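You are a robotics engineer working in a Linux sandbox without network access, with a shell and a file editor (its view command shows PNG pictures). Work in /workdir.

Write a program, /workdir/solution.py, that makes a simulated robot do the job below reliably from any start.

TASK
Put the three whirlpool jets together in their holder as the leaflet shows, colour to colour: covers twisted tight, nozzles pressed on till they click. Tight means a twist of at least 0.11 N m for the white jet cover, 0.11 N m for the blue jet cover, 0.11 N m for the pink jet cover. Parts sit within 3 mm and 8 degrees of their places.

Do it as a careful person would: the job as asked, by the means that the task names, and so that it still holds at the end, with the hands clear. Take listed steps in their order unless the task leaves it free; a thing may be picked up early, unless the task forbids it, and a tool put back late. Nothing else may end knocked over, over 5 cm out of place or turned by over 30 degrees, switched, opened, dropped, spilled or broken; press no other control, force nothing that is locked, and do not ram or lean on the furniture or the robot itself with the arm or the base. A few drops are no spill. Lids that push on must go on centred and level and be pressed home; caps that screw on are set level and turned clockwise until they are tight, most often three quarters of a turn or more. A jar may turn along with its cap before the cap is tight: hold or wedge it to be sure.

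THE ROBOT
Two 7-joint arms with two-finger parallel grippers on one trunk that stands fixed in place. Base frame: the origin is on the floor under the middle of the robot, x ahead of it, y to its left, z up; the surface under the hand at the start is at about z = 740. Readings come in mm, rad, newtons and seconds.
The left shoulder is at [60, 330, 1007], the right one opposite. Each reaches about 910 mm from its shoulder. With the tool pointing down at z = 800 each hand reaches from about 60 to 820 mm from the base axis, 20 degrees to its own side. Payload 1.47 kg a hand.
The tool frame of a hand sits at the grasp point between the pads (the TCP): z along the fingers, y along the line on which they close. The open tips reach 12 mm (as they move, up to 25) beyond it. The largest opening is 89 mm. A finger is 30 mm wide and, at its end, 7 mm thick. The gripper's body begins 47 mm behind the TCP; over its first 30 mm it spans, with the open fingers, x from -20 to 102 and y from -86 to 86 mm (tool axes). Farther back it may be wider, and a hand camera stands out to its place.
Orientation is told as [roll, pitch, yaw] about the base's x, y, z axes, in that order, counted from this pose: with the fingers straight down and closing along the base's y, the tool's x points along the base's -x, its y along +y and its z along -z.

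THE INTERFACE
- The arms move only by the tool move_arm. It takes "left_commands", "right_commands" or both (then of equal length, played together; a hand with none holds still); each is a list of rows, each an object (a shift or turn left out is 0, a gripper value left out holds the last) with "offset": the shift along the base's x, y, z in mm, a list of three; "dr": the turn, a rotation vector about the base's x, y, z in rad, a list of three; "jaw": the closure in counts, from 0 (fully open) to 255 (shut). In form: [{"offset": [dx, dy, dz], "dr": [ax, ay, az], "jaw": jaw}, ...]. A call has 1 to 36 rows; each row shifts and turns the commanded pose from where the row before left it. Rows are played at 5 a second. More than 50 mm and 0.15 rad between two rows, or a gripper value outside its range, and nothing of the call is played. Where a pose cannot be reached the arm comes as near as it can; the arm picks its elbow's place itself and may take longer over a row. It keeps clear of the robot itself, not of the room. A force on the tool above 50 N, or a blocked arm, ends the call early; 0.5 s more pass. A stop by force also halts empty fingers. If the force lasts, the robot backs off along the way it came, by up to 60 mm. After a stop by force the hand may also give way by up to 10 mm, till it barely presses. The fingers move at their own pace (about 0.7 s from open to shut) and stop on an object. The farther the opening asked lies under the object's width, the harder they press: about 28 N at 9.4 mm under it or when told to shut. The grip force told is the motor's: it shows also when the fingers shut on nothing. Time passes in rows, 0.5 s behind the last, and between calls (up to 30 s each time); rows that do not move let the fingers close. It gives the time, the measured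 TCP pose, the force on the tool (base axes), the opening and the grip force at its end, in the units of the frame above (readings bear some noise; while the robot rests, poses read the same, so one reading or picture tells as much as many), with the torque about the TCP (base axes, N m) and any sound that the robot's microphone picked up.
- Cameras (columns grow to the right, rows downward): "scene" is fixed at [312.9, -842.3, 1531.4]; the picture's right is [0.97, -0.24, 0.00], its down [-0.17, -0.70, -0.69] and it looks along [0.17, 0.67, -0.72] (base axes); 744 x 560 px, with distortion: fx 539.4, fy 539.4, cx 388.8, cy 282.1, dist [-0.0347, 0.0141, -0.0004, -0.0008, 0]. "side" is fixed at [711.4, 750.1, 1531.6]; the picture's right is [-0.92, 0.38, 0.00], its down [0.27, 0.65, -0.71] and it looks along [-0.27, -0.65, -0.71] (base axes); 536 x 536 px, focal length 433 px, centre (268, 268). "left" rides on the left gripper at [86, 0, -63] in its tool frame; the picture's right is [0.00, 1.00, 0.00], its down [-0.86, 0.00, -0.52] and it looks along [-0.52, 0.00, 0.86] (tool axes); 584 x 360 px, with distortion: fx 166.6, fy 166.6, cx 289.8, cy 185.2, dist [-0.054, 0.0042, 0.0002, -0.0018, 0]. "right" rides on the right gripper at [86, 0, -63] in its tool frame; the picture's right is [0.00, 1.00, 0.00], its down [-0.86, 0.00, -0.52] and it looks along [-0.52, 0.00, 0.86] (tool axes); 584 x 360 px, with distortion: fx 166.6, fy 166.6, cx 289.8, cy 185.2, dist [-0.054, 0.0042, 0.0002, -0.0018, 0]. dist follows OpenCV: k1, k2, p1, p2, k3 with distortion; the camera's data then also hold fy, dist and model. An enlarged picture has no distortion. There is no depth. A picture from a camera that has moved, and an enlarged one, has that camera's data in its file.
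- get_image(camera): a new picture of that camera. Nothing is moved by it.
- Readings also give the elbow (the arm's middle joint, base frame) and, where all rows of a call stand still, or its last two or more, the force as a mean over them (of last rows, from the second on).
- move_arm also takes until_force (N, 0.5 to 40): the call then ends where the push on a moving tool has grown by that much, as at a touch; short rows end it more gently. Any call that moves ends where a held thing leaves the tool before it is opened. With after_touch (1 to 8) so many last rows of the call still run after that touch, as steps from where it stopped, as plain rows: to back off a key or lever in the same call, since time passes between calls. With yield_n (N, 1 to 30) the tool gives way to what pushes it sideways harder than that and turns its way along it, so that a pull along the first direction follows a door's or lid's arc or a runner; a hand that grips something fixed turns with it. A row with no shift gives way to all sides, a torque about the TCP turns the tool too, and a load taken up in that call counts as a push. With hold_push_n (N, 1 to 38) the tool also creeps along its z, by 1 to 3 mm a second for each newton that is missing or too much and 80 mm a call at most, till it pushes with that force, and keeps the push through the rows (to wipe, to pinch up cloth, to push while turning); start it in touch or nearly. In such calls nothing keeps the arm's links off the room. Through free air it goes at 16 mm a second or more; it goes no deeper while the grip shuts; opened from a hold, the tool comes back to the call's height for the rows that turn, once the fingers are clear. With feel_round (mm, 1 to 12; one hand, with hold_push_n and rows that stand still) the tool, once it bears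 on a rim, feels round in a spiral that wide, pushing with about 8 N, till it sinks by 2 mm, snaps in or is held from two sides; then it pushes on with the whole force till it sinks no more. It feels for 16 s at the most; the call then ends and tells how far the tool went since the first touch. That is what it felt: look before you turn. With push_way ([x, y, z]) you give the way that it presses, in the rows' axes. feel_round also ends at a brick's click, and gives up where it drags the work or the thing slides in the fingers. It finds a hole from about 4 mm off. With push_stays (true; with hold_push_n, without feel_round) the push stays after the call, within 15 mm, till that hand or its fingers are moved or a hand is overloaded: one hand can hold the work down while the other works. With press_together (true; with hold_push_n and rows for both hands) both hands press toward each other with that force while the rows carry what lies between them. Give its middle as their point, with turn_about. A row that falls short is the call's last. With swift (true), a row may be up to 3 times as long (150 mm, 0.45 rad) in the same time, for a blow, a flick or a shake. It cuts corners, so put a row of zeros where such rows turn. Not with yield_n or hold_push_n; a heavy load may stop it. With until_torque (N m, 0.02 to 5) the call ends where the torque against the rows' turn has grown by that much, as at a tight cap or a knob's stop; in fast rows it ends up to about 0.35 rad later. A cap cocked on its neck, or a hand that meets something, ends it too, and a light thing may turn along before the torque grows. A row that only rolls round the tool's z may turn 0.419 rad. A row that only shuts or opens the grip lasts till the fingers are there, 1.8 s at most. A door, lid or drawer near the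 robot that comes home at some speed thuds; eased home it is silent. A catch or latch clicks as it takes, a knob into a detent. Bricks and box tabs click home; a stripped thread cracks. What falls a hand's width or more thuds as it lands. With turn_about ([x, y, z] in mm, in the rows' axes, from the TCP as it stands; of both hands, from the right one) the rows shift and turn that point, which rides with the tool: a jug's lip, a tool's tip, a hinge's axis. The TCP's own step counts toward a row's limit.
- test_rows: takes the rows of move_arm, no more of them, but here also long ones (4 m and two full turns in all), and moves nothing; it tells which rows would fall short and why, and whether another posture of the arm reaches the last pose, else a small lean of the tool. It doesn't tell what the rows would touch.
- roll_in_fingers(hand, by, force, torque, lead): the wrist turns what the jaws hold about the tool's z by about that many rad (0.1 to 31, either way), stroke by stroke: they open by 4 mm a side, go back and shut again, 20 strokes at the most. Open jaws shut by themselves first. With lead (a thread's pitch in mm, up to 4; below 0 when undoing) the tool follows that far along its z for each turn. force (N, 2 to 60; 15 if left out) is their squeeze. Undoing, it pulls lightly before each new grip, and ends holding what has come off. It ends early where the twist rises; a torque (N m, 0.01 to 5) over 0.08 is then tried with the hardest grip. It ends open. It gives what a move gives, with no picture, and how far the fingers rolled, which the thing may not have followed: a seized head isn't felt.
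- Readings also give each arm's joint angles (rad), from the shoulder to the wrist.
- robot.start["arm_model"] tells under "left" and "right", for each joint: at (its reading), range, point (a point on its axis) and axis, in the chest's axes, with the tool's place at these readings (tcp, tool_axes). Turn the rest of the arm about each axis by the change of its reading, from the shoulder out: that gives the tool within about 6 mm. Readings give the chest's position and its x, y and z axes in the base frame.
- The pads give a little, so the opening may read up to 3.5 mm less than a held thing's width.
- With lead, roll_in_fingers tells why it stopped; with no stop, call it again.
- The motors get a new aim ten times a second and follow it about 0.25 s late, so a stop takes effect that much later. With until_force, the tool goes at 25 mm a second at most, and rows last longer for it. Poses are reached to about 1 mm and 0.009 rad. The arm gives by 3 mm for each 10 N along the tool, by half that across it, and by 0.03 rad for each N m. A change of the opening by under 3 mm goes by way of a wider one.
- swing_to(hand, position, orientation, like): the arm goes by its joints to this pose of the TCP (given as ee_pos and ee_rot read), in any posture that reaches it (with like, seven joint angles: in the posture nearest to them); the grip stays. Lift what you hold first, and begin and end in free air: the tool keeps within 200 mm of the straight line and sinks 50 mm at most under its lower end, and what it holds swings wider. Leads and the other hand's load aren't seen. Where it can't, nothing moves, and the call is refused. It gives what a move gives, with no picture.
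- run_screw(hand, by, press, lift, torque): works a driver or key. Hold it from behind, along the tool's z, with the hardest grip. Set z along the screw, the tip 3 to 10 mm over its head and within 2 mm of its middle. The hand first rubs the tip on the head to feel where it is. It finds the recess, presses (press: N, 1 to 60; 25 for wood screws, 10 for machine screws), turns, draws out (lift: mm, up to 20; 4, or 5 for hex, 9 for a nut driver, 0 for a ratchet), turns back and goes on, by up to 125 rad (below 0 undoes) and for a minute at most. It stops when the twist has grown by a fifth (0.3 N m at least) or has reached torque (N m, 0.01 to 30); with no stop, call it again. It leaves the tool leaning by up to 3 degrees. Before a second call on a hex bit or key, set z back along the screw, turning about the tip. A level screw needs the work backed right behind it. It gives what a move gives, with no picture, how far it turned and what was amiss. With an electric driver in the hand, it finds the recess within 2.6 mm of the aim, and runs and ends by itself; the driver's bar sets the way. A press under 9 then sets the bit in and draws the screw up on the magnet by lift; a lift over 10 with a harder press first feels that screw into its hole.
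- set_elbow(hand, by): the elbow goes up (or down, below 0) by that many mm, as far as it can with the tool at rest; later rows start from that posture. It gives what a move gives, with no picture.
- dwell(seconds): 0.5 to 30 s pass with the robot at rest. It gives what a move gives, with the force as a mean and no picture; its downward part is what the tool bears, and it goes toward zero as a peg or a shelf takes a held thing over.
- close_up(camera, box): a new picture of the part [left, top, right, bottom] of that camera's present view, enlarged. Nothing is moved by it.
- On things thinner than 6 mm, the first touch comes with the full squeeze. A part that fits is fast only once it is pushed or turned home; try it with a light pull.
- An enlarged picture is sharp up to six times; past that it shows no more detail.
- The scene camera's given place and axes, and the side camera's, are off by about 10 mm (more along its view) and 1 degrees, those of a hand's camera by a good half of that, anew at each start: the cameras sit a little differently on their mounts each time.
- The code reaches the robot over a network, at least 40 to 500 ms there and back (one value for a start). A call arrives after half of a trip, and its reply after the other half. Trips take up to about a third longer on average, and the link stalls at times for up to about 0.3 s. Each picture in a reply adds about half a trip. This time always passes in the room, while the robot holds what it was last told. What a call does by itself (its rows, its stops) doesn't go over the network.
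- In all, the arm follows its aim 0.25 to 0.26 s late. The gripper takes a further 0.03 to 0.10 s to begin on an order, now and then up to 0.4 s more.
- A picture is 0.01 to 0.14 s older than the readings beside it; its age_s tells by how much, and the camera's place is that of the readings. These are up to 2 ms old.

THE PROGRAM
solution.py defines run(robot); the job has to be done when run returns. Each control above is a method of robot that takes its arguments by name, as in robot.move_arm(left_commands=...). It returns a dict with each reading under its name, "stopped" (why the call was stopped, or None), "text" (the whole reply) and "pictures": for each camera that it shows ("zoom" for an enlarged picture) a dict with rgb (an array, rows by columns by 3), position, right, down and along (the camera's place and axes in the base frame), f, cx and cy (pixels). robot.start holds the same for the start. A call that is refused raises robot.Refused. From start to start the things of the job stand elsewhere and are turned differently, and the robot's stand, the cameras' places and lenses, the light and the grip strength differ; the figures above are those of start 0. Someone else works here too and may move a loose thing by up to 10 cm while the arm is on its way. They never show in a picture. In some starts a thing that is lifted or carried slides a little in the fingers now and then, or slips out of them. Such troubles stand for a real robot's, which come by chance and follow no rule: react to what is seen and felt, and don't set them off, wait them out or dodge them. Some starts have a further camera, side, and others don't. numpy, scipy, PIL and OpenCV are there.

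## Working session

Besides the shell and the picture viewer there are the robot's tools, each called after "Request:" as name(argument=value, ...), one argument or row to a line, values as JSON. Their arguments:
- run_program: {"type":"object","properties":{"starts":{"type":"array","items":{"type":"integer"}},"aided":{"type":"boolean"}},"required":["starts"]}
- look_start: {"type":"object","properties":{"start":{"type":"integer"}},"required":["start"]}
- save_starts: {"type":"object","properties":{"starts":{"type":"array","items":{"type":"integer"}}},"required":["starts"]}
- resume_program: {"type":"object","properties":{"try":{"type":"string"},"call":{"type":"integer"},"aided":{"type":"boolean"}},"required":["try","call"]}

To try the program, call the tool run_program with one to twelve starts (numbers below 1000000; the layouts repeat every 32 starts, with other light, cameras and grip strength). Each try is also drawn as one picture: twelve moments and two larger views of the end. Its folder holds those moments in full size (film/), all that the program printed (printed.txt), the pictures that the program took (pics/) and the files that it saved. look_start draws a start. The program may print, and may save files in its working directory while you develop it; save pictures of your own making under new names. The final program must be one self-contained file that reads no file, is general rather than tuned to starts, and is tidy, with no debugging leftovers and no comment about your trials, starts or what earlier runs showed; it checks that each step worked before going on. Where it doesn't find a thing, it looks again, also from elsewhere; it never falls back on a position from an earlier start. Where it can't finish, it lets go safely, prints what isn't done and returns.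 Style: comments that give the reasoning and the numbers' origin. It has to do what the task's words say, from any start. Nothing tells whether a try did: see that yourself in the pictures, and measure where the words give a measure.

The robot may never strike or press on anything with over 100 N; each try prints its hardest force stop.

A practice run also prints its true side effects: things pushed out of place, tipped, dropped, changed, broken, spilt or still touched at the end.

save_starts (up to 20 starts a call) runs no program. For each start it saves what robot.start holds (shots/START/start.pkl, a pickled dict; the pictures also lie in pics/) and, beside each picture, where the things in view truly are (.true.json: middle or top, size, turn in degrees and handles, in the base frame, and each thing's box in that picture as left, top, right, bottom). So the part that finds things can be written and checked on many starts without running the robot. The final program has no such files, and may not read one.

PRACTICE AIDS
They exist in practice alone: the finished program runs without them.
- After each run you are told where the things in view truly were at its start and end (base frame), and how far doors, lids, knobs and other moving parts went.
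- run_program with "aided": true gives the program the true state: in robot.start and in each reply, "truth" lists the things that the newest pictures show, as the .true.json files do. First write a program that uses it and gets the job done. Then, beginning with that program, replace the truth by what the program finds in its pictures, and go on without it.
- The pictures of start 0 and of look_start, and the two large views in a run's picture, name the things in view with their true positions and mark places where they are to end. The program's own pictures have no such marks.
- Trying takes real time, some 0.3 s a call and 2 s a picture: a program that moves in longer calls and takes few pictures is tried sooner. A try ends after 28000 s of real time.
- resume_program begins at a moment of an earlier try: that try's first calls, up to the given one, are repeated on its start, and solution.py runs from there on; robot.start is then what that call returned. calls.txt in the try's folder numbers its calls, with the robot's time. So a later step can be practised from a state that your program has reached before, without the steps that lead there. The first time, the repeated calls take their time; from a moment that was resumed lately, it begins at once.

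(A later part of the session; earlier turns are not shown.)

```bash
cd /workdir; cat src/e_calib.py src/f_table.py src/g_parts.py src/g_parts_fallen.py
```

```text
# ----------------------------------------------------------------------------------------------
# The hand cameras sit several mm and half a degree off their given places, which is more than
# the parts' play. The holder, seen from several sides, tells by how much.
# ----------------------------------------------------------------------------------------------

def holder_in_view(view, holder):
    """Fit the holder to one picture, from several guesses at its distance and yaw. Gives pose and share."""
    fits = []
    for yaw, nearer in product((0.0, 0.04, -0.04), (0.0, 9.0, -9.0)):
        guess = Pose(holder.p - nearer * view.camera.R[:, 2], about_z(yaw) @ holder.R)
        seen = slide_onto_edges(view, guess, holder_edges, 25.0, PLATE_TOP)
        seen, _ = refine([view], seen, holder_edges, SLIDE + SPIN + [[0, 0, 10, 0, 0, 0]], (8.0, 5.0, 3.0))
        fits.append(refine([view], seen, holder_edges, SLIDE + SPIN + RISE + ROCK))
        if fits[-1][1] > 0.85:
            break
    return max(fits, key=lambda fit: fit[1])


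def holder_matches(view, holder):
    return view.match(holder, holder_edges(holder.inverse().apply(view.camera.p)), 2.0)


def adjust(mount, holder, views, matches):
    """Find the mount and the holder's pose that fit all views at once."""
    def placed(x):
        return Pose(x[6:9], about_z(x[9]))

    def misfit(x):
        errors = []
        for view, pairs in zip(views, matches):
            view.set_mount(x[:6])
            errors.append(view.misfit(placed(x), pairs))
        errors = np.concatenate(errors)
        # Errors beyond half a pixel count less. What the task says of the mount, and of the table's
        # height, keeps the fits sane while there are few views.
        return np.concatenate([errors / (1 + (2 * errors) ** 2) ** 0.25, x[:3] / 0.01, x[3:6] / 5.0, [x[8] - TABLE]])

    x = least_squares(misfit, np.concatenate([mount, holder.p, [holder.yaw]]), x_scale='jac', max_nfev=40).x
    misfit(x)
    return x[:6], placed(x)


def calibration_views(arm, holder, offset):
    """Pictures of the two rings on the arm's own side.

    Turning the hand tells the camera's sideways error, leaning it the error in height, and a change
    of distance its error in direction. Rows: winding, lean, height, set-back.
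    """
    target = holder.apply([-20.0, 0.0, 0.0]) + [0.0, arm.side * (RING_PITCH / 2 + offset), 0.0]
    bearing = arm.bearing(target)
    for wound, lean, height, back in ((0.45, 0.0, 220, 0), (0.45, 0.0, 110, 10), (1.7, 0.0, 110, 10),
                                      (3.1, 0.0, 110, 10), (3.1, -0.5, 120, 40)):
        arm.go(Pose(target - level(bearing, back) + (height + offset) * UP,
                    tool_axes(bearing + arm.side * wound, lean)), gap=FULL_GAP)
        yield arm.zoom(target, 95.0)


def calibrate(holder, pictures):
    """Gives the camera's mount and the holder's pose, or raises Trouble if the pictures disagree."""
    mount, views, matches = np.zeros(6), [], []
    for view in pictures:
        view.set_mount(mount)
        seen, share = holder_in_view(view, holder)
        if share > 0.7:
            views.append(view)
            matches.append(holder_matches(view, seen))
            mount, holder = adjust(mount, holder, views, matches)
    if len(views) >= 4:
        matches = [holder_matches(view, holder) for view in views]
        mount, holder = adjust(mount, holder, views, matches)
        shares = [np.sum(np.abs(view.misfit(holder, pairs)) < 1.0) / pairs[3] for view, pairs in zip(views, matches)]
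        dbg('CAL', np.array(shares), mount[:3] * 1000, mount[3:], holder.p, holder.yaw)  #DBG
        if min(shares) > 0.65 and np.abs(mount[:3]).max() < 0.05 and np.abs(mount[3:]).max() < 20:
            return mount, holder
    raise Trouble('the pictures of the holder do not agree')


# ----------------------------------------------------------------------------------------------
# Finding the parts: whatever hides the table's own colour is a thing, and an enlarged picture of
# it tells which
# ----------------------------------------------------------------------------------------------

CELL = 2.0
MAP = plan_grid((100, 1150), (-800, 800), TABLE + 5, CELL)


def hue(colours):
    """Red and blue against green, as logarithms: the same in light and in shade."""
    tone = np.log(np.asarray(colours, float) + 8)
    return tone[..., ::2] - tone[..., 1:2]


def holder_distance(holder, points):
    """Horizontal distance from the holder's plate; below zero over it."""
    q = holder.inverse().apply(points)
    dx = np.abs(q[..., 0] - np.mean(PLATE_X)) - np.ptp(PLATE_X) / 2
    dy = np.abs(q[..., 1]) - PLATE_Y
    return np.hypot(np.maximum(dx, 0), np.maximum(dy, 0)) + np.minimum(np.maximum(dx, dy), 0)


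def table_hue(view, holder):
    """The table's colour in this camera, taken from a band round the holder."""
    colours, seen = view.colours_at(MAP)
    return np.median(hue(colours[seen & (np.abs(holder_distance(holder, MAP) - 60) < 45)]), axis=0)


def bare_table(view, colour):
    """Where on the map a picture shows bare table, and where it shows anything."""
    colours, seen = view.colours_at(MAP)
    # Beyond 65 degrees from the vertical a part's picture is smeared over too much table.
    eye = view.camera.p
    seen &= np.hypot(MAP[..., 0] - eye[0], MAP[..., 1] - eye[1]) < 2.1 * (eye[2] - TABLE)
    # As a share of the table's own saturation, its sheen reads 0.65, the bush 0.45 and white 0.15.
    hues = cv2.GaussianBlur(hue(colours).astype(np.float32), (0, 0), 0.8)
    share = hues @ colour / (colour @ colour)
    like = seen & (np.linalg.norm(hues - share[..., None] * colour, axis=2) < 0.12) & (np.abs(share - 1.1) < 0.6)
    # The sheen changes slowly from place to place, so each cell is compared with its surroundings too.
    around = cv2.blur(share * like, (25, 25)) / np.maximum(cv2.blur(like.astype(float), (25, 25)), 1e-3)
    return ndimage.binary_opening(like & (share > 0.75 * around), np.ones((2, 2))), seen


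def islands(bare, known):
    """Middles and radii of the round patches that hide the table, the largest first."""
    things = ndimage.binary_closing(known & ~bare, np.ones((3, 3)))
    depth = cv2.distanceTransform(things.astype(np.uint8), cv2.DIST_L2, 5) * CELL
    peaks = np.argwhere((depth == ndimage.maximum_filter(depth, 7)) & (depth > 5.0) & (depth < 64.0))
    found = []
    for i, j in sorted(peaks, key=lambda peak: -depth[peak[0], peak[1]]):
        middle, radius = MAP[i, j], float(depth[i, j])
        if any(apart(middle, other) < 1.25 * size + 8 for other, size in found):
            continue
        cells = np.round(arc(1.2 * radius + 12, 0)[:, :2] / CELL + [i, j]).astype(int)
        cells = tuple(np.clip(cells, 0, np.array(bare.shape) - 1).T)
        # A part has table round it, where that can be seen; the corner of a big thing hasn't.
        if bare[cells].mean() > max(0.3, 0.55 * known[cells].mean()):
            found.append((middle, radius))
    return found


# Shares of an outline that lie on edges: a part's own model gives 0.7 or more, any other under 0.55.
FITS = 0.58
# Seen from near, a lug or stud has a support of over 0.7; other edges in its place give under 0.6.
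MARKS_SHOW = 0.65


def marks_support(view, shape, pose):
    """The support of a part's lug or studs, or None where too little of them is in view."""
    marks = shape.marks(pose.inverse().apply(view.camera.p))
    return view.support(pose, marks) if len(marks) and len(view.outline(pose, marks)[0]) >= 16 else None


def find_yaw(view, shape, pose):
    """Turn a part's pose about its axis till its lug or studs lie on edges. Gives None if they don't show."""
    trials = [Pose(pose.p, pose.R @ about_z(angle)) for angle in np.arange(0.0, shape.period, 0.025)]
    supports = [marks_support(view, shape, trial) or 0.0 for trial in trials]
    dbg('   yaw', shape.name, max(supports))  #DBG
    return trials[np.argmax(supports)] if max(supports) > MARKS_SHOW else None


def locate(view, shape, guess, reach):
    """Fit a part of known height and tilt within reach of a guess. Gives the pose and the share that fits."""
    pose = slide_onto_edges(view, guess, shape.round_edges, reach, shape.height / 2)
    pose, share = refine([view], pose, shape.round_edges, SLIDE)
    if shape.marks and share > 0.5:
        turned = find_yaw(view, shape, pose)
        if turned:
            pose, _ = refine([view], turned, shape.edges, SLIDE + [[0, 0, 0, *(0.1 * pose.R[:, 2])]])
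        elif marks_support(view, shape, pose) is not None:
            # They aren't where they were thought to be, nor anywhere else in view: so they are on the far side.
            pose = Pose(pose.p, pose.R @ about_z(heading(pose.p - view.camera.p) - pose.yaw))
    return pose, share


def ring_of(view, shape, pose, labels):
    """The ring whose label is nearest to the part's colour; None for the parts that all jets share."""
    if shape in (BUSH, IMPELLER):
        return None
    colours, seen = view.colours_at(pose.apply(arc(*shape.skin)[:, :3]))
    skin = np.median(hue(colours[seen] if seen.any() else colours), axis=0)
    return int(np.argmin(np.linalg.norm(labels - skin, axis=1)))


def identify(view, middle, radius, table, labels):
    """Which part, if any, is the patch of that middle and radius on the map?"""
    fits = []
    for shape in SHAPES:
        # A patch is wider than its part by what the part hides, or narrower where it is cut off.
        if 0.55 * radius < shape.radius < 1.7 * radius + 2:
            guess = Pose(at_height(view.on_plane(view.project(middle), table + shape.profile[-1][1] / 2), table))
            pose, share = locate(view, shape, guess, 0.4 * shape.radius + 6)
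            fits.append((share, shape, pose))
    dbg('  ident', middle[:2], radius, [(f[1].name, round(f[0], 2)) for f in fits])  #DBG
    share, shape, pose = max(fits, key=lambda fit: fit[0], default=(0.0, None, None))
    if share < FITS:
        return None
    sure = share > FITS + 0.1 and view.shows(view.project(pose.apply(shape.hull()))).mean() > 0.85
    return Part(shape, pose, ring_of(view, shape, pose, labels), bool(sure))


def cell(points):
    """Map indices of points."""
    index = np.round((np.asarray(points)[..., :2] - MAP[0, 0, :2]) / CELL).astype(int)
    return tuple(np.clip(index[..., k], 0, MAP.shape[k] - 1) for k in (0, 1))


def paint(grid, points, value):
    """Raise the cells within the convex outline of these points to a value."""
    inside = np.zeros(grid.shape, np.uint8)
    cv2.fillConvexPoly(inside, cv2.convexHull(np.column_stack(cell(points)[::-1]).astype(np.int32)), 1)
    inside = inside.view(bool)
    grid[inside] = np.maximum(grid[inside], value)


def heap(heights, points):
    """Raise each cell to the highest point over it."""
    np.maximum.at(heights, cell(points), points[:, 2].astype(heights.dtype))


class Table:
    """What is known of the table: where it is bare, what stands on it and which parts lie on it."""

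    def __init__(self):
        self.bare = np.zeros(MAP.shape[:2], bool)
        self.ground = np.full(MAP.shape[:2], TABLE, np.float32)
        self.loose, self.placed = [], []
        # Middles and radii of the patches that are no upright part.
        self.strange = []

    def scan(self, arm):
        """Take stock of what the arm's camera sees from where it is."""
        view = arm.look()
        if arm.table_hue is None:
            arm.table_hue, arm.label_hues = table_hue(view, arm.holder), hue(label_colours(view, arm.holder))
        bare, seen = bare_table(view, arm.table_hue)
        self.bare |= bare
        self.loose = [part for part in self.loose if part.fallen or not bare[cell(part.middle)]]
        self.strange = [patch for patch in self.strange if not bare[cell(patch[0])]]
        for middle, radius in islands(bare, seen & (holder_distance(arm.holder, MAP) > 4)):
            steep = apart(middle, view.camera.p) < 1.4 * (view.camera.p[2] - TABLE)
            if steep and not any(part.sure and apart(middle, part.middle) < part.shape.radius + 14
                                 for part in self.loose):
                part = identify(arm.zoom(middle + 5 * UP, 1.4 * radius + 14), middle, radius,
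                                arm.holder.p[2], arm.label_hues)
                if part:
                    self.add(part)
                if not (part and part.sure):
                    self.strange = [patch for patch in self.strange if apart(patch[0], middle) > 15]
                    self.strange.append((middle, radius))

    def add(self, part):
        dbg('FOUND', part.shape.name, part.ring, part.pose.p, np.degrees(part.pose.yaw), part.pose.tilt, part.sure)  #DBG
        self.loose = [other for other in self.loose if np.linalg.norm(other.middle - part.middle) > 12] + [part]
        self.strange = [patch for patch in self.strange if apart(patch[0], part.middle) > part.shape.radius + 14]
        paint(self.bare, part.pose.apply(part.shape.hull(12.0)), True)

    def map_ground(self, holder):
        """Heights of the holder and of the big things that hide the table behind it.

        Single pictures don't tell their height. The box is 90 high; the leaflet leans back by 35
        degrees, so it rises by 1.43 for each mm behind its foot. Each thing is taken as high as both.
        """
        things = ndimage.binary_opening(~self.bare & (holder_distance(holder, MAP) > 20), np.ones((11, 11)))
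        numbers, _ = ndimage.label(things)
        things &= np.bincount(numbers.ravel())[numbers] * CELL ** 2 > 3500
        rows = np.arange(len(things))[:, None]
        behind = CELL * (rows - np.maximum.accumulate(np.where(things, 0, rows), axis=0))
        # What has no table in front of it is the floor beside the table.
        things &= np.maximum.accumulate(self.bare, axis=0)
        self.ground = np.where(things, TABLE + np.clip(1.43 * behind, 90, 300), TABLE).astype(np.float32)
        paint(self.ground, holder.apply(box_corners(PLATE_X, (-PLATE_Y, PLATE_Y), (0,))), TABLE + PLATE_TOP)
        ring = lathe(((RING_INNER + 0.5, RING_TOP), (RING_OUTER - 0.5, RING_TOP)), 1.3)
        for y in (-RING_PITCH, 0.0, RING_PITCH):
            heap(self.ground, holder.apply(ring + [0.0, y, 0.0]))

    def heights(self, margin, without=None):
        """The top of whatever stands within margin of each cell.

        The table counts as 2 lower than it is: a touch finds it in time. Things count as higher, by
        a third of the margin.
        """
        heights = self.ground.copy()
        for part in self.loose + self.placed:
            if part is not without:
                heap(heights, part.pose.apply(part.shape.surface))
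        size = 2 * int(round(margin / CELL)) + 1
        heights = cv2.dilate(heights, cv2.getStructuringElement(cv2.MORPH_ELLIPSE, (size, size)))
        return np.where(heights > TABLE + 2, heights + margin / 3, TABLE - 2)


# ----------------------------------------------------------------------------------------------
# Finding a part that has fallen. It may lie in any way, also on the holder or on other parts,
# where its colour doesn't set it off. So all poses in which it could rest are tried against the
# edges in pictures from several sides.
# ----------------------------------------------------------------------------------------------

WAYS = 8


def attitudes(shape):
    """The ways in which a part can lie, so close together that its rim differs by 6 from one to the next."""
    step = min(6.0 / shape.radius, 0.45)
    for tilt in np.linspace(0.0, shape.topples, int(np.ceil(shape.topples / step)) + 1):
        for way in np.linspace(0.0, 2 * np.pi, max(1, round(2 * np.pi * np.sin(tilt) / step)), endpoint=False):
            yield turn(level(way, tilt))


def resting(heights, shape, attitude, spots):
    """The origins of a part that is lowered in this attitude over each spot till it bears."""
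    origins = spots * [1, 1, 0] - attitude[:, 2] * [1, 1, 0] * shape.height / 2
    points = shape.bearing_points @ attitude.T
    origins[:, 2] = np.max(heights[cell(origins[:, None] + points)] - points[:, 2], axis=1)
    return origins


def edge_maps(view, slack):
    """For each of eight directions, the support of the best edge within slack pixels of each pixel."""
    size = 2 * int(round(slack)) + 1
    maps = []
    for way in np.arange(WAYS) * np.pi / WAYS:
        strength = np.linalg.norm(view.slope_u * np.cos(way) + view.slope_v * np.sin(way), axis=2)
        across = np.linalg.norm(view.slope_v * np.cos(way) - view.slope_u * np.sin(way), axis=2)
        strength = np.maximum(strength - across, 0) * (view.covered == 0)
        maps.append(cv2.dilate(strength / (strength + 6 * view.grain), np.ones((size, size))))
    return np.array(maps, np.float32)


def outline_support(view, maps, shape, attitude, origins):
    """How well the part's outline lies on edges, for each of these origins, which lie close together."""
    pose = Pose(np.median(origins, axis=0), attitude)
    edges = shape.round_edges(pose.inverse().apply(view.camera.p))[::3]
    along = view.project(pose.apply(edges[:, :3] + 0.05 * edges[:, 3:])) - view.project(pose.apply(edges[:, :3]))
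    ways = np.round(np.arctan2(along[:, 0], -along[:, 1]) / np.pi * WAYS).astype(int) % WAYS
    pixels = np.round(view.project(origins[:, None] + edges[:, :3] @ attitude.T))
    columns, rows = (np.clip(pixels[..., k], 0, maps.shape[2 - k] - 1).astype(int) for k in (0, 1))
    return np.mean(maps[ways, rows, columns] * view.shows(pixels), axis=1)


def find_fallen(views, shape, centre, reach, heights):
    """The pose of a part within reach of the centre, and the share of its outline that fits."""
    heights = np.maximum(heights, TABLE)
    step = CELL if shape.radius < 20 else 1.5 * CELL
    maps = [edge_maps(view, 0.6 * step / view.pixel_size(centre)) for view in views]
    guesses = []
    # The outline depends on where the part is seen from, so the area is searched in squares of 50.
    borders = np.linspace(-reach, reach, int(np.ceil(reach / 25.0)) + 1)
    for x, y, attitude in product(zip(borders, borders[1:]), zip(borders, borders[1:]), attitudes(shape)):
        origins = resting(heights, shape, attitude, centre + plan_grid(x, y, 0.0, step).reshape(-1, 3))
        support = sum(outline_support(view, layers, shape, attitude, origins) for view, layers in zip(views, maps))
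        guesses.append((support.max(), Pose(origins[np.argmax(support)], attitude)))
    best, tried = (None, 0.0), []
    for support, guess in sorted(guesses, key=lambda guess: -guess[0]):
        middle = Part(shape, guess).middle
        if sum(apart(middle, other) < shape.radius for other in tried) < 4 and len(tried) < 24:
            tried.append(middle)
            tipping = [[0, 0, 0, *(0.2 * guess.R[:, k])] for k in (0, 1)]
            pose, share = refine(views, guess, shape.round_edges, SLIDE + RISE + tipping, (8.0, 5.0, 3.0, 2.0, 2.0))
            # What sinks into the things that are known, or floats over them, is one of those or an illusion.
            lift = pose.p[2] - resting(heights, shape, pose.R, Part(shape, pose).middle[None])[0, 2]
            dbg('  fallen', support / len(views), Part(shape, pose).middle, pose.tilt, share, lift)  #DBG
            if -3.5 < lift < 8.0 and share > best[1]:
                best = pose, share
    return best
```

```bash
cd /workdir; cat src/h_plan.py
```

```text
# ----------------------------------------------------------------------------------------------
# Planning: which hand takes a part, how, and where it goes
# ----------------------------------------------------------------------------------------------

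# The fingers come down this much wider than the part.
PLAY = 14.0
# Far parts are reached with a leaning hand. Leaning toward the camera's side soon brings that down to the table.
LEANS = (0.0, -0.2, 0.2, -0.33, 0.33, -0.45, -0.55, -0.65, -0.8)
# A cover comes tight half a turn after it is set on, and the thread draws it down by 2.6 meanwhile.
COVER_TURN, COVER_SEAT, COVER_DRAW = np.pi, 20.4, 2.6


@dataclass(frozen=True)
class Seat:
    """A part's place in the finished jet."""
    shape: Shape
    ring: int
    stud: int = 0

    def on_base(self):
        """Its pose in the frame of what carries it: a nozzle on the cover, the others on the housing."""
        if self.shape is NOZZLE:
            return Pose(np.array([self.stud * STUD_CIRCLE, 0.0, COVER_TOP]))
        z = {HOUSING: 0.0, BUSH: HOUSING_FLOOR, IMPELLER: HOUSING_FLOOR + BUSH.height, COVER: COVER_SEAT}[self.shape]
        # The leaflet's view from above has the lugs toward the labels and the studs along the row.
        return Pose(z * UP, about_z(-np.pi / 2 if self.shape is COVER else 0.0))

    @property
    def base(self):
        return Seat(COVER if self.shape is NOZZLE else HOUSING, self.ring)

    def pose(self, holder):
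        if self.shape is HOUSING:
            return holder @ Pose(np.array([0.0, (self.ring - 1) * RING_PITCH, PLATE_TOP]), about_z(np.pi))
        return self.base.pose(holder) @ self.on_base()

    @property
    def entry(self):
        """How far above its seat the part first meets the ring, pin, rim or stud."""
        if self.shape in (BUSH, IMPELLER):
            return HOUSING.height - self.on_base().p[2]
        return {HOUSING: RING_TOP - PLATE_TOP, COVER: RIM_TOP - COVER_SEAT, NOZZLE: STUD_TOP - COVER_TOP}[self.shape]

    def takes(self, part):
        return part.shape is self.shape and part.ring in (None, self.ring)


@dataclass
class Grasp:
    arm: Arm
    part: Part
    pose: Pose
    cost: float


@lru_cache(maxsize=None)
def hand_points(gap):
    """Points all through the hand; the body, the camera and the wrist with 6 mm to spare."""
    blocks = [(corners, 7.0) for corners in hand_hulls(gap)[1:]]
    blocks += [(box_corners((-44, 36), (-62, 62), (-75, -41)), 14.0),
               (box_corners((36, 110), (-54, 54), (-95, -41)), 14.0),
               (box_corners((-52, 52), (-52, 52), (-250, -75)), 25.0)]
    points = []
    for corners, spacing in blocks:
        block = corners.reshape(2, 2, 2, 3)
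        for axis in range(3):
            ends = np.take(block, 0, axis), np.take(block, 1, axis)
            count = int(np.linalg.norm(ends[1] - ends[0], axis=-1).max() / spacing) + 2
            block = np.linspace(*ends, count, axis=axis)
        points.append(block.reshape(-1, 3))
    return np.vstack(points)


def clearance(heights, pose, points):
    points = pose.apply(points)
    return float(np.min(points[:, 2] - heights[cell(points)]))


def strain(arm, pose):
    """A cost for poses near the ends of the arm's reach, where it is least sure."""
    return max(0.0, abs(arm.stretch(pose) - 390.0) - 180.0) / 40.0


def grip_pose(part, yaw, lean):
    """The tool's pose that holds an upright part with the fingers' lowest corner at the height of its tips."""
    axes = tool_axes(yaw, lean)
    if lean:
        # The part is held near that corner, which leaves it the most of the pads.
        inset = -9.0 * np.sign(axes[2, 0])
    else:
        # A nozzle is held off the middle, so that the fingers pass the cover's knob 4 mm farther out.
        inset = -4.0 if part.shape is NOZZLE else 0.0
    height = part.shape.tips + (FINGER_HALF - abs(inset)) * abs(np.sin(lean))
    return Pose(part.pose.p + height * UP - axes @ [inset, 0.0, tip_depth(part.shape.grip)], axes)


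def grip_yaws(part):
    if part.shape is COVER:
        # On the flats between the knob's twelve lobes, with the studs beside the fingers, one in view.
        return part.pose.yaw + np.radians([15, 45, 135, 165, 195, 225, 315, 345])
    return part.pose.yaw + np.radians(np.arange(0, 360, 15))


def look_pose(tool, shape):
    """Set back from a seat, so that the camera sees it past the fingers and their load."""
    return tool.shifted(level(heading(tool.R[:, 0]), -max(45.0, shape.radius + 28.0)) + 40.0 * UP)


def seating(arm, held, seat, winding):
    """The best pose of the tool for setting a held part on its seat, as (cost, pose), or None."""
    target = seat.pose(arm.holder)
    tool = target @ held.inverse()
    # The fingers have to stand upright to fit into the housing and past the knob.
    if tool.R[2, 2] > -np.cos(0.15):
        return None
    if seat.shape is HOUSING:
        # The camera has to see the lug.
        spins = [0.0] if abs(held.R[1, 0]) < 0.75 and held.R[0, 0] > 0 else []
    elif seat.shape is COVER:
        spins = [0.0, np.pi]
    elif seat.shape is NOZZLE:
        # The camera on the outer side, where the knob hides nothing.
        spins = [heading(seat.stud * target.R[:, 0]) - heading(tool.R[:, 0])]
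    else:
        spins = np.radians(np.arange(0, 360, 20))
    options = []
    for spin in spins:
        tool = target @ Pose(np.zeros(3), about_z(spin)) @ held.inverse()
        # Clockwise unwinds the left wrist and winds the right one.
        after = arm.wound(tool) - arm.side * (COVER_TURN + 0.45) * (seat.shape is COVER)
        look = look_pose(tool, seat.shape)
        if arm.reaches(tool) and arm.reaches(look) and 0.15 < after < 6.0 and abs(arm.wound(look) - arm.wound(tool)) < 1:
            options.append((0.3 * abs(arm.wound(tool) - winding) + strain(arm, tool) + 0.5 * strain(arm, look), tool))
    return min(options, key=lambda option: option[0], default=None)


def best_grasp(table, arms, active, parts, seat):
    """The cheapest grasp of one of the parts. One that can't go straight to the seat costs a set-down on the way."""
    best = None
    for part in parts:
        points = hand_points(part.shape.grip + PLAY)
        tight, roomy = (table.heights(margin, without=part) for margin in (3.0, 9.0))
        for arm, lean, yaw in product(arms, LEANS, grip_yaws(part)):
            pose = grip_pose(part, yaw, lean)
            cost = (strain(arm, pose) + 7.0 * abs(lean) + 0.45 * abs(arm.wound(pose) - arm.winding)
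                    + 0.5 * (arm is not active) + apart(part.middle, seat.pose(arm.holder).p) / 400.0)
            if (best and cost + 10.0 * bool(lean) > best.cost) or not arm.reaches(pose) \
                    or not arm.reaches(pose.shifted(50.0 * UP)) or clearance(tight, pose, points) < 0:
                continue
            seated = seating(arm, pose.inverse() @ part.pose, seat, arm.wound(pose))
            cost += (seated[0] if seated else 10.0) + 2.0 * (clearance(roomy, pose, points) < 0)
            if best is None or cost < best.cost:
                best = Grasp(arm, part, pose, cost)
    return best


def resting_place(table, arms, arm, seat):
    """A pose of the tool that sets its load on free table, from where a hand can take it straight to the seat."""
    load, shape = arm.load, arm.load.shape
    model = Part(shape, Pose(np.zeros(3)))
    grips = [(other, grip_pose(model, yaw, 0.0)) for other in arms for yaw in grip_yaws(model)]
    grips = [(other, grip) for other, grip in grips if seating(other, grip.inverse(), seat, 0.0)]
    heights = table.heights(4.0)
    room = CELL * cv2.distanceTransform((table.bare & (heights < TABLE)).astype(np.uint8), cv2.DIST_L2, 5)
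    spots, room = MAP[::8, ::8].reshape(-1, 3), room[::8, ::8].ravel() - shape.radius
    here, goal = arm.pose @ load.pose, seat.pose(arm.holder).p
    costs = (np.linalg.norm((spots - here.p)[:, :2], axis=1) + np.linalg.norm((spots - goal)[:, :2], axis=1)
             + 8.0 * np.maximum(0, 45.0 - room))
    points = hand_points(shape.grip + PLAY)

    def is_easy(other, tool):
        """With some margin, since the part won't stand exactly as planned."""
        return (other.reaches(tool) and other.reaches(tool.shifted([0.0, -15.0 * other.side, 50.0]))
                and strain(other, tool) < 0.6 and 0.4 < other.wound(tool) < 5.7
                and clearance(heights, tool, points) > 0)

    for k in sorted(np.flatnonzero(room > 14.0), key=costs.__getitem__):
        spot = at_height(spots[k], arm.holder.p[2])
        if not any(other.reaches(Pose(spot, tool_axes(other.bearing(spot) + np.pi))) for other, _ in grips):
            continue
        for spin in (0.0, 0.5, -0.5, 1.0, -1.0, 1.6, -1.6):
            rest = Pose(spot, about_z(here.yaw + arm.bearing(spot) - arm.bearing(here.p) + spin))
            tool = rest @ load.pose.inverse()
            if is_easy(arm, tool) and any(is_easy(other, rest @ grip) for other, grip in grips):
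                return tool
    raise Trouble('there is no free place to set the part down')
```

```bash
cd /workdir; cat src/i_job.py
```

```text
# ----------------------------------------------------------------------------------------------
# The job
# ----------------------------------------------------------------------------------------------

# A touch: well above the force readings' noise of 1 N, and gentle on the parts.
TOUCH = 8.0
# Twice the 0.11 N m that count as tight; the fingers hold 0.5.
TIGHT = 0.22
STILL = {'offset': [0.0, 0.0, 0.0]}


def upright(pose, z):
    return Pose(at_height(pose.p, z), about_z(pose.yaw))


class Job:
    def __init__(self, robot):
        self.link = Link(robot)
        self.arms = self.link.arms
        self.table = Table()
        self.arm = None     # the arm at work; the other one rests
        self.seats = [Seat(shape, ring, stud) for shape in SHAPES for ring in (2, 0, 1)
                      for stud in ((1, -1) if shape is NOZZLE else (0,))]
        self.done = []

    # Moving about

    def safe_height(self, start, goal, gap=None):
        """The TCP's height that leaves 8 mm over everything within 12 mm of the hand and its load on this way."""
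        arm = self.arm
        points = hand_points(round(arm.gap if gap is None else gap))
        if arm.load:
            points = np.vstack([points, arm.load.pose.apply(arm.load.shape.hull())])
        heights = self.table.heights(12.0)
        flat = arm.path(*(Pose(at_height(end.p, 0.0), end.R) for end in (start, goal)), arm.wound(start), 12.0)
        return min(8.0 - min(clearance(heights, pose, points) for pose in flat), TABLE + 260.0)

    def cross(self, goal, gap=None):
        """Up, across and down to a pose. A load is kept low, so that it comes to no harm if it slips out."""
        arm = self.arm
        z = self.safe_height(arm.aim, goal, gap)
        raised, over = (Pose(at_height(end.p, max(end.p[2], z)), end.R) for end in (arm.aim, goal))
        pace = CARRY if arm.load else FAST
        if raised.p[2] > arm.aim.p[2] + 1:
            arm.go(raised, step=pace / 2)
        arm.go(over, goal, step=(pace, pace / 2), gap=gap)
        self.check_hold()

    def mend_posture(self):
        """The elbow drifts sideways as the hand turns. From 0.7 rad on the shoulder can flip over as the hand
        moves in or out, and then runs into its stop. Tells whether the hand was moved to mend that."""
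        arm = self.arm
        if arm.swivel > 1.3:
            open_air = np.array([450.0, arm.side * 280.0, TABLE + 240.0])
            self.cross(Pose(open_air, tool_axes(arm.bearing(open_air) + arm.side * np.clip(arm.winding, 1.0, 5.0))))
        elif arm.swivel > 0.6 and not arm.load:
            raised = Pose(at_height(arm.aim.p, max(arm.aim.p[2], self.safe_height(arm.aim, arm.aim) + 50)), arm.aim.R)
            if not arm.reaches(raised):
                return False
            arm.go(raised)
        else:
            return False
        arm.raise_elbow()
        return True

    def travel(self, goal, gap=None):
        self.mend_posture()
        self.cross(goal, gap)
        if self.mend_posture():
            self.cross(goal)

    def rest(self, arm):
        """Beside its shoulder and 220 over the table a hand is out of the other one's way."""
        pose = Pose(np.array([340.0, arm.side * 430.0, TABLE + 220.0]), tool_axes(arm.side * 0.8))
        if not arm.is_at(pose):
            self.arm = arm
            self.travel(pose, FULL_GAP)

    def use(self, arm):
        for other in self.arms:
            if other is not arm:
                self.rest(other)
        self.arm = arm

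    # Looking

    def set_up(self):
        holder, _ = max((find_holder(arm.lens) for arm in self.arms), key=lambda found: found[1])
        for arm in self.arms:
            self.use(arm)
            arm.mount, arm.holder = calibrate(holder, calibration_views(arm, holder, 0.0))
            holder = arm.holder
            self.survey(arm)
        self.table.map_ground(holder)

    def scan_from(self, point, lean=0.0):
        """Scan from over a point, or from as near to it as the arm gets."""
        arm = self.arm
        pose = Pose(point, tool_axes(arm.bearing(point) + arm.side * 0.3, lean))
        for _ in range(60):
            if arm.reaches(pose):
                self.travel(pose, None if arm.load else FULL_GAP)
                self.table.scan(arm)
                return
            pose = pose.shifted(level(arm.bearing(point), -10.0 if arm.stretch(pose) > 400 else 10.0))

    def survey(self, arm, shift=0.0):
        """Scan the arm's half of the table from six places; a picture reaches from 160 before the hand to 290 past it."""
        self.use(arm)
        for x, y, lean in ((540, 140, 0.0), (370, 140, 0.0), (370, 420, 0.0), (540, 420, 0.0),
                           (720, 420, 0.25), (700, 140, 0.25)):
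            self.scan_from(np.array([x + shift, arm.holder.p[1] + arm.side * (y + shift), TABLE + 205.0]), lean)

    def see(self, part, reach):
        """A new look at a part of known place. Gives its pose, or None if it isn't within reach of there."""
        shape = part.shape
        view = self.arm.zoom(part.middle, 1.2 * shape.radius + reach + 3)
        for other in self.table.placed:
            if other.shape is NOZZLE and apart(other.middle, part.middle) > 10:
                view.cover(other.pose.apply(NOZZLE.hull(1.0)))
        pose, share = locate(view, shape, part.pose, reach)
        dbg('SEE', shape.name, share, 'moved', pose.p - part.pose.p, 'yaw', np.degrees(wrap(pose.yaw - part.pose.yaw, shape.period or 7)))  #DBG
        return pose if share > FITS else None

    # Taking hold and letting go

    def choose(self, seat):
        """The best grasp of a part for this seat; if none is known, the table is searched again."""
        for shift, arm in [(0.0, None)] + list(product((0.0, -70.0), sorted(self.arms, key=lambda a: a is not self.arm))):
            if arm:
                self.survey(arm, shift)
            grasp = best_grasp(self.table, self.arms, self.arm, [p for p in self.table.loose if seat.takes(p)], seat)
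            if grasp:
                return grasp
        raise GiveUp(f'no {seat.shape.name} for it was found within reach')

    def pick_up(self, seat):
        grasp = self.choose(seat)
        for _ in range(5):
            arm, part, shape = grasp.arm, grasp.part, grasp.part.shape
            self.use(arm)
            dbg('GRASP', arm.name, shape.name, part.pose.p, 'yaw/tip', *yaw_and_tipping(grasp.pose.R), 'wound', arm.wound(grasp.pose), 'stretch', arm.stretch(grasp.pose), 'cost', grasp.cost)  #DBG
            # The last look is taken with the fingertips just over the highest parts, so that it is fresh.
            self.travel(grasp.pose.shifted((42.0 - shape.tips) * UP), FULL_GAP)
            part.pose = Pose(at_height(part.pose.p, arm.holder.p[2]), part.pose.R)
            pose = self.see(part, 12.0)
            if pose is None:
                print(f'The {shape.name} is no longer where it was; looking for it.')
                self.table.loose.remove(part)
                self.scan_from(at_height(part.middle, TABLE + 190.0))
                grasp = self.choose(seat)
                continue
            part.pose = pose
            seen_from, grasp = grasp, best_grasp(self.table, self.arms, arm, [part], seat) or self.choose(seat)
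            if grasp.part is part and grasp.arm is arm and np.linalg.norm(rotvec(grasp.pose.R @ seen_from.pose.R.T)) < 0.6:
                return self.grip(grasp)
        raise Trouble(f'the {seat.shape.name} could not be seen well enough')

    def grip(self, grasp):
        arm, part, shape = grasp.arm, grasp.part, grasp.part.shape
        arm.go(Pose(at_height(grasp.pose.p, arm.aim.p[2]), grasp.pose.R), step=5.0, gap=shape.grip + PLAY)
        touched = arm.lower(grasp.pose.p[2] + 9.0, TOUCH, step=4.5)
        if not touched:
            arm.settle(1.0)
            touched = arm.lower(grasp.pose.p[2], TOUCH)
        if touched and arm.pose.p[2] > grasp.pose.p[2] + 2.0:
            self.table.loose.remove(part)
            raise Trouble(f'the fingers met something on their way down to the {shape.name}')
        if touched:
            arm.move(arm.aim.shifted(1.5 * UP))
        held = arm.pose.inverse() @ part.pose
        arm.set_gap(0.0)
        self.table.loose.remove(part)
        # Closing brings the part to the middle between the fingers.
        arm.load = Part(shape, Pose(held.p * [1, 0, 1], held.R), part.ring)
        dbg('HELD', held.p, 'gap', arm.gap)  #DBG
        self.check_hold()
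        arm.go(arm.aim.shifted(9.0 * UP), step=3.0)

    def check_hold(self):
        arm = self.arm
        # The pads give, so the gap may read up to 3.5 less than the part's width.
        if arm.load and not -3.5 < arm.gap - arm.load.shape.grip < 2.5:
            raise Trouble(f'the {arm.load.shape.name} is not in the fingers as it should be (gap {arm.gap:.1f} mm)')

    def measure_load(self):
        """See how the part sits in the fingers; it may have slid along the pads or rocked between them."""
        arm, shape = self.arm, self.arm.load.shape
        guess = arm.pose @ arm.load.pose
        view = arm.zoom(guess.apply([0, 0, shape.height / 2]), 1.2 * shape.radius + 10, with_load=True)
        x, y, z = arm.pose.R.T
        none = np.zeros(3)
        flat = [[*(3 * x), *none], [*y, *none]] + ([[*none, *(0.1 * guess.R[:, 2])]] if shape.marks else [])
        pose = slide_onto_edges(view, guess, shape.round_edges, 3.0, shape.height / 2)
        pose, share = refine([view], pose, shape.edges, flat, (8.0, 4.0, 2.0))
        dbg('LOAD', shape.name, share, (arm.pose.inverse() @ pose).p - arm.load.pose.p, rotvec(pose.R @ guess.R.T) @ arm.pose.R)  #DBG
        # One picture tells a part's distance only to 1 mm, so its height is kept unless it has clearly moved.
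        if share < 0.7 or np.linalg.norm(pose.p - guess.p) > 2.0:
            fits = []
            for rock in (0.0, 0.15, -0.15, 0.3, -0.3, 0.5, -0.5):
                trial = Pose(arm.pose.p + 20 * z, turn(rock * y)) @ guess.shifted(-arm.pose.p - 20 * z)
                trial = slide_onto_edges(view, trial, shape.round_edges, 12.0, shape.height / 2)
                fits.append(refine([view], trial, shape.edges, flat + [[*(5 * z), *none], [*none, *(0.2 * y)]],
                                   (12.0, 6.0, 3.0, 2.0)))
            free, free_share = max(fits, key=lambda fit: fit[1])
            dbg('FREE', shape.name, free_share, (arm.pose.inverse() @ free).p - arm.load.pose.p, rotvec(free.R @ guess.R.T) @ arm.pose.R)  #DBG
            if free_share > share + 0.05:
                pose, share = free, free_share
        if share < 0.5:
            raise Trouble(f'the {shape.name} has shifted in the fingers')
        arm.load.pose = arm.pose.inverse() @ pose

    def let_go(self, rise):
        """Open a little, so that the fingers touch nothing else, and lift them straight off the part."""
        arm = self.arm
        arm.set_gap(arm.gap + 10.0)
        arm.load = None
        arm.go(arm.aim.shifted(12.0 * UP), arm.aim.shifted(rise * UP), step=(4.0, 10.0))

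    def put_down(self, seat):
        """Set the load on the table, from where it is taken anew."""
        arm = self.arm
        tool = resting_place(self.table, self.arms, arm, seat)
        dbg('REST', (tool @ arm.load.pose).p)  #DBG
        self.travel(tool.shifted(14.0 * UP))
        arm.lower(tool.p[2] - 4.0, TOUCH / 2)
        self.check_hold()
        part = Part(arm.load.shape, upright(arm.pose @ arm.load.pose, arm.holder.p[2]), arm.load.ring)
        dbg('SET', (arm.pose @ arm.load.pose).p)  #DBG
        self.let_go(42.0 - part.shape.tips)
        self.table.add(part)

    # Assembling

    def find_seat(self, seat):
        """Look at what is to carry the part. Gives the seat's pose."""
        arm = self.arm
        nominal = seat.pose(arm.holder)
        if seat.shape is HOUSING:
            view = arm.zoom(nominal.apply([10.0, 0.0, 0.0]), 75.0)
            holder, share = refine([view], arm.holder, holder_edges, SLIDE + SPIN, (6.0, 3.0, 2.0))
            dbg('RING', share, seat.pose(holder).p - nominal.p, holder.yaw)  #DBG
            if share < FITS:
                raise Trouble('the ring is not free')
            return seat.pose(holder)
        expected = seat.base.pose(arm.holder)
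        base = self.see(Part(seat.base.shape, expected), 4.0)
        if base is None:
            raise Trouble(f'the {seat.base.shape.name} is not in its place')
        # A cover's studs are taken as seen, whichever end is which; a housing's yaw is that of the slot.
        yaw = expected.yaw + (wrap(base.yaw - expected.yaw, np.pi) if seat.shape is NOZZLE else 0.0)
        return Pose(base.p, about_z(yaw)) @ seat.on_base()

    def line_up(self, seat):
        """Bring the load to 3 mm over its entry. Gives the pose in which it is to end."""
        arm, shape = self.arm, seat.shape
        tool = seating(arm, arm.load.pose, seat, arm.winding)[1]
        look = look_pose(tool, shape)
        z = self.safe_height(look, tool)
        self.travel(Pose(at_height(look.p, z + 4.0), look.R))
        target = self.find_seat(seat)
        if shape.period:
            goal = Pose(target.p, about_z(target.yaw + shape.period * round(
                wrap((tool @ arm.load.pose).yaw - target.yaw) / shape.period)))
        else:
            goal = upright(Pose(target.p, (tool @ arm.load.pose).R), target.p[2])
        tool = goal @ arm.load.pose.inverse()
        arm.go(Pose(at_height(tool.p, z), tool.R), tool.shifted((seat.entry + 10.0) * UP), step=(12.0, 5.0))
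        self.check_hold()
        self.measure_load()
        arm.go((goal @ arm.load.pose.inverse()).shifted((seat.entry + 3.0) * UP), step=1.5)
        arm.settle()
        dbg('LINED', (arm.pose @ arm.load.pose).p - goal.p)  #DBG
        return goal

    def above(self, goal):
        """How far the load's underside is over its seat."""
        return float((self.arm.pose @ self.arm.load.pose).p[2] - goal.p[2])

    def sink(self, goal, home):
        """Lower the load till it bears. It has to come within home of its seat."""
        arm = self.arm
        lined_up, bottom = arm.aim, arm.pose.p[2] - self.above(goal) - 3.0
        arm.lower(bottom, TOUCH)
        dbg('SUNK', (arm.pose @ arm.load.pose).p - goal.p)  #DBG
        self.check_hold()
        if self.above(goal) > home:
            # It may merely have slid down in the fingers.
            self.measure_load()
        # A housing that stops 4 high lies on its lug, beside the slot. The slot leaves 0.02 rad to each side.
        for angle in (0.025, -0.025, 0.05, -0.05):
            if arm.load.shape is HOUSING and home < self.above(goal) < 6.0:
                turned = Pose(goal.p, about_z(angle)) @ lined_up.shifted(-goal.p)
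                arm.move(arm.aim.shifted(4.0 * UP), Pose(at_height(turned.p, arm.aim.p[2] + 4.0), turned.R), step=2.0)
                arm.settle()
                arm.lower(bottom, TOUCH)
                dbg('PECK', angle, (arm.pose @ arm.load.pose).p - goal.p)  #DBG
        if self.above(goal) > home:
            arm.play([STILL] * 3, hold_push_n=TOUCH, feel_round=4.0)
            arm.aim = arm.pose
            dbg('FELT', (arm.pose @ arm.load.pose).p - goal.p)  #DBG
        self.check_hold()
        if self.above(goal) > home:
            raise Trouble(f'the {arm.load.shape.name} stopped {self.above(goal):.0f} mm over its seat')

    def twist(self, goal):
        """Turn the cover clockwise under a light push till it is tight."""
        arm = self.arm
        options = dict(hold_push_n=6.0, until_torque=TIGHT, turn_about=((goal.p - arm.pose.p) * [1, 1, 0]).tolist())
        start = yaw_and_tipping(arm.pose.R)[0]
        # The twist begins to grow after 2.4 rad. From there the rows are short, so that the stop is gentle.
        stopped = arm.play([{'dr': [0, 0, -0.13]}] * 18, **options) or arm.play([{'dr': [0, 0, -0.035]}] * 34, **options)
        arm.aim = arm.pose
        turned = (start - yaw_and_tipping(arm.pose.R)[0] + 0.5) % (2 * np.pi) - 0.5
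        dbg('TWIST', bool(stopped), turned, self.above(goal), arm.reading('moment'))  #DBG
        self.check_hold()
        if not stopped or turned < COVER_TURN - 0.4:
            raise Trouble(f'the cover did not come tight; it turned by {np.degrees(turned):.0f} degrees')

    def press(self, goal):
        """Press a nozzle till it clicks, which takes about 9 N."""
        arm = self.arm
        bottom = arm.pose.p[2] - self.above(goal) - 9.0
        for force in (15.0, 10.0):
            arm.lower(bottom, force)
            dbg('PRESS', (arm.pose @ arm.load.pose).p - goal.p, self.link.reply.get('heard'))  #DBG
            if 'snap' in str(self.link.reply.get('heard')):
                return
        raise Trouble(f'the nozzle did not click; it stopped {self.above(goal):.0f} mm over its seat')

    def assemble(self, seat):
        arm, shape = self.arm, seat.shape
        goal = self.line_up(seat)
        if shape is NOZZLE:
            self.press(goal)
        elif shape is COVER:
            self.sink(goal, COVER_DRAW + 2.5)
            self.twist(goal)
        else:
            self.sink(goal, 2.5)
        # Up till the fingertips are 15 over the jet.
        self.let_go(max(seat.entry, shape.height, COVER.height - COVER_TOP) + 15.0 - shape.tips)
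        part = Part(shape, goal, seat.ring)
        arm.go(arm.aim.shifted(15.0 * UP), gap=FULL_GAP, step=5.0)
        pose = self.see(part, 4.0)
        if pose is None or apart(pose.p, goal.p) > 4.0:
            print(f'The {shape.name} is not seen on its seat.')
        self.table.placed.append(part)

    def recover(self, seat):
        """After a step that failed: get the hand clear and empty, and see how things lie."""
        arm = self.arm
        if arm.load and arm.gap < 2.5:
            arm.load = None
        if not arm.load:
            arm.set_gap(min(arm.gap + 10.0, FULL_GAP))
        here = arm.pose.p
        arm.move(arm.aim.shifted(10.0 * UP), arm.aim.shifted(45.0 * UP), step=(3.0, 10.0))
        if arm.load:
            self.put_down(seat)
        else:
            self.scan_from(at_height(here, TABLE + 190.0))

    def fill(self, seat):
        dbg('=====', seat.shape.name, seat.ring, seat.stud, len(_LOG)); _checkpoint(self)  #DBG
        failed = False
        for _ in range(10):
            try:
                if failed:
                    self.recover(seat)
                failed = False
                self.pick_up(seat)
                if seating(self.arm, self.arm.load.pose, seat, 0.0):
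                    return self.assemble(seat)
                self.put_down(seat)
            except Trouble as trouble:
                print(f'{self.link.reply["clock"]:.0f} s: {trouble}.')
                dbg('TROUBLE', trouble)  #DBG
                failed = True
        raise GiveUp('it failed again and again')

    def work(self):
        for seat in self.seats:
            if seat not in self.done:
                self.fill(seat)
                self.done.append(seat)
        for arm in sorted(self.arms, key=lambda a: a is not self.arm):
            self.rest(arm)


def run(robot):
    job = Job(robot)
    job.set_up()
    job.work()
```

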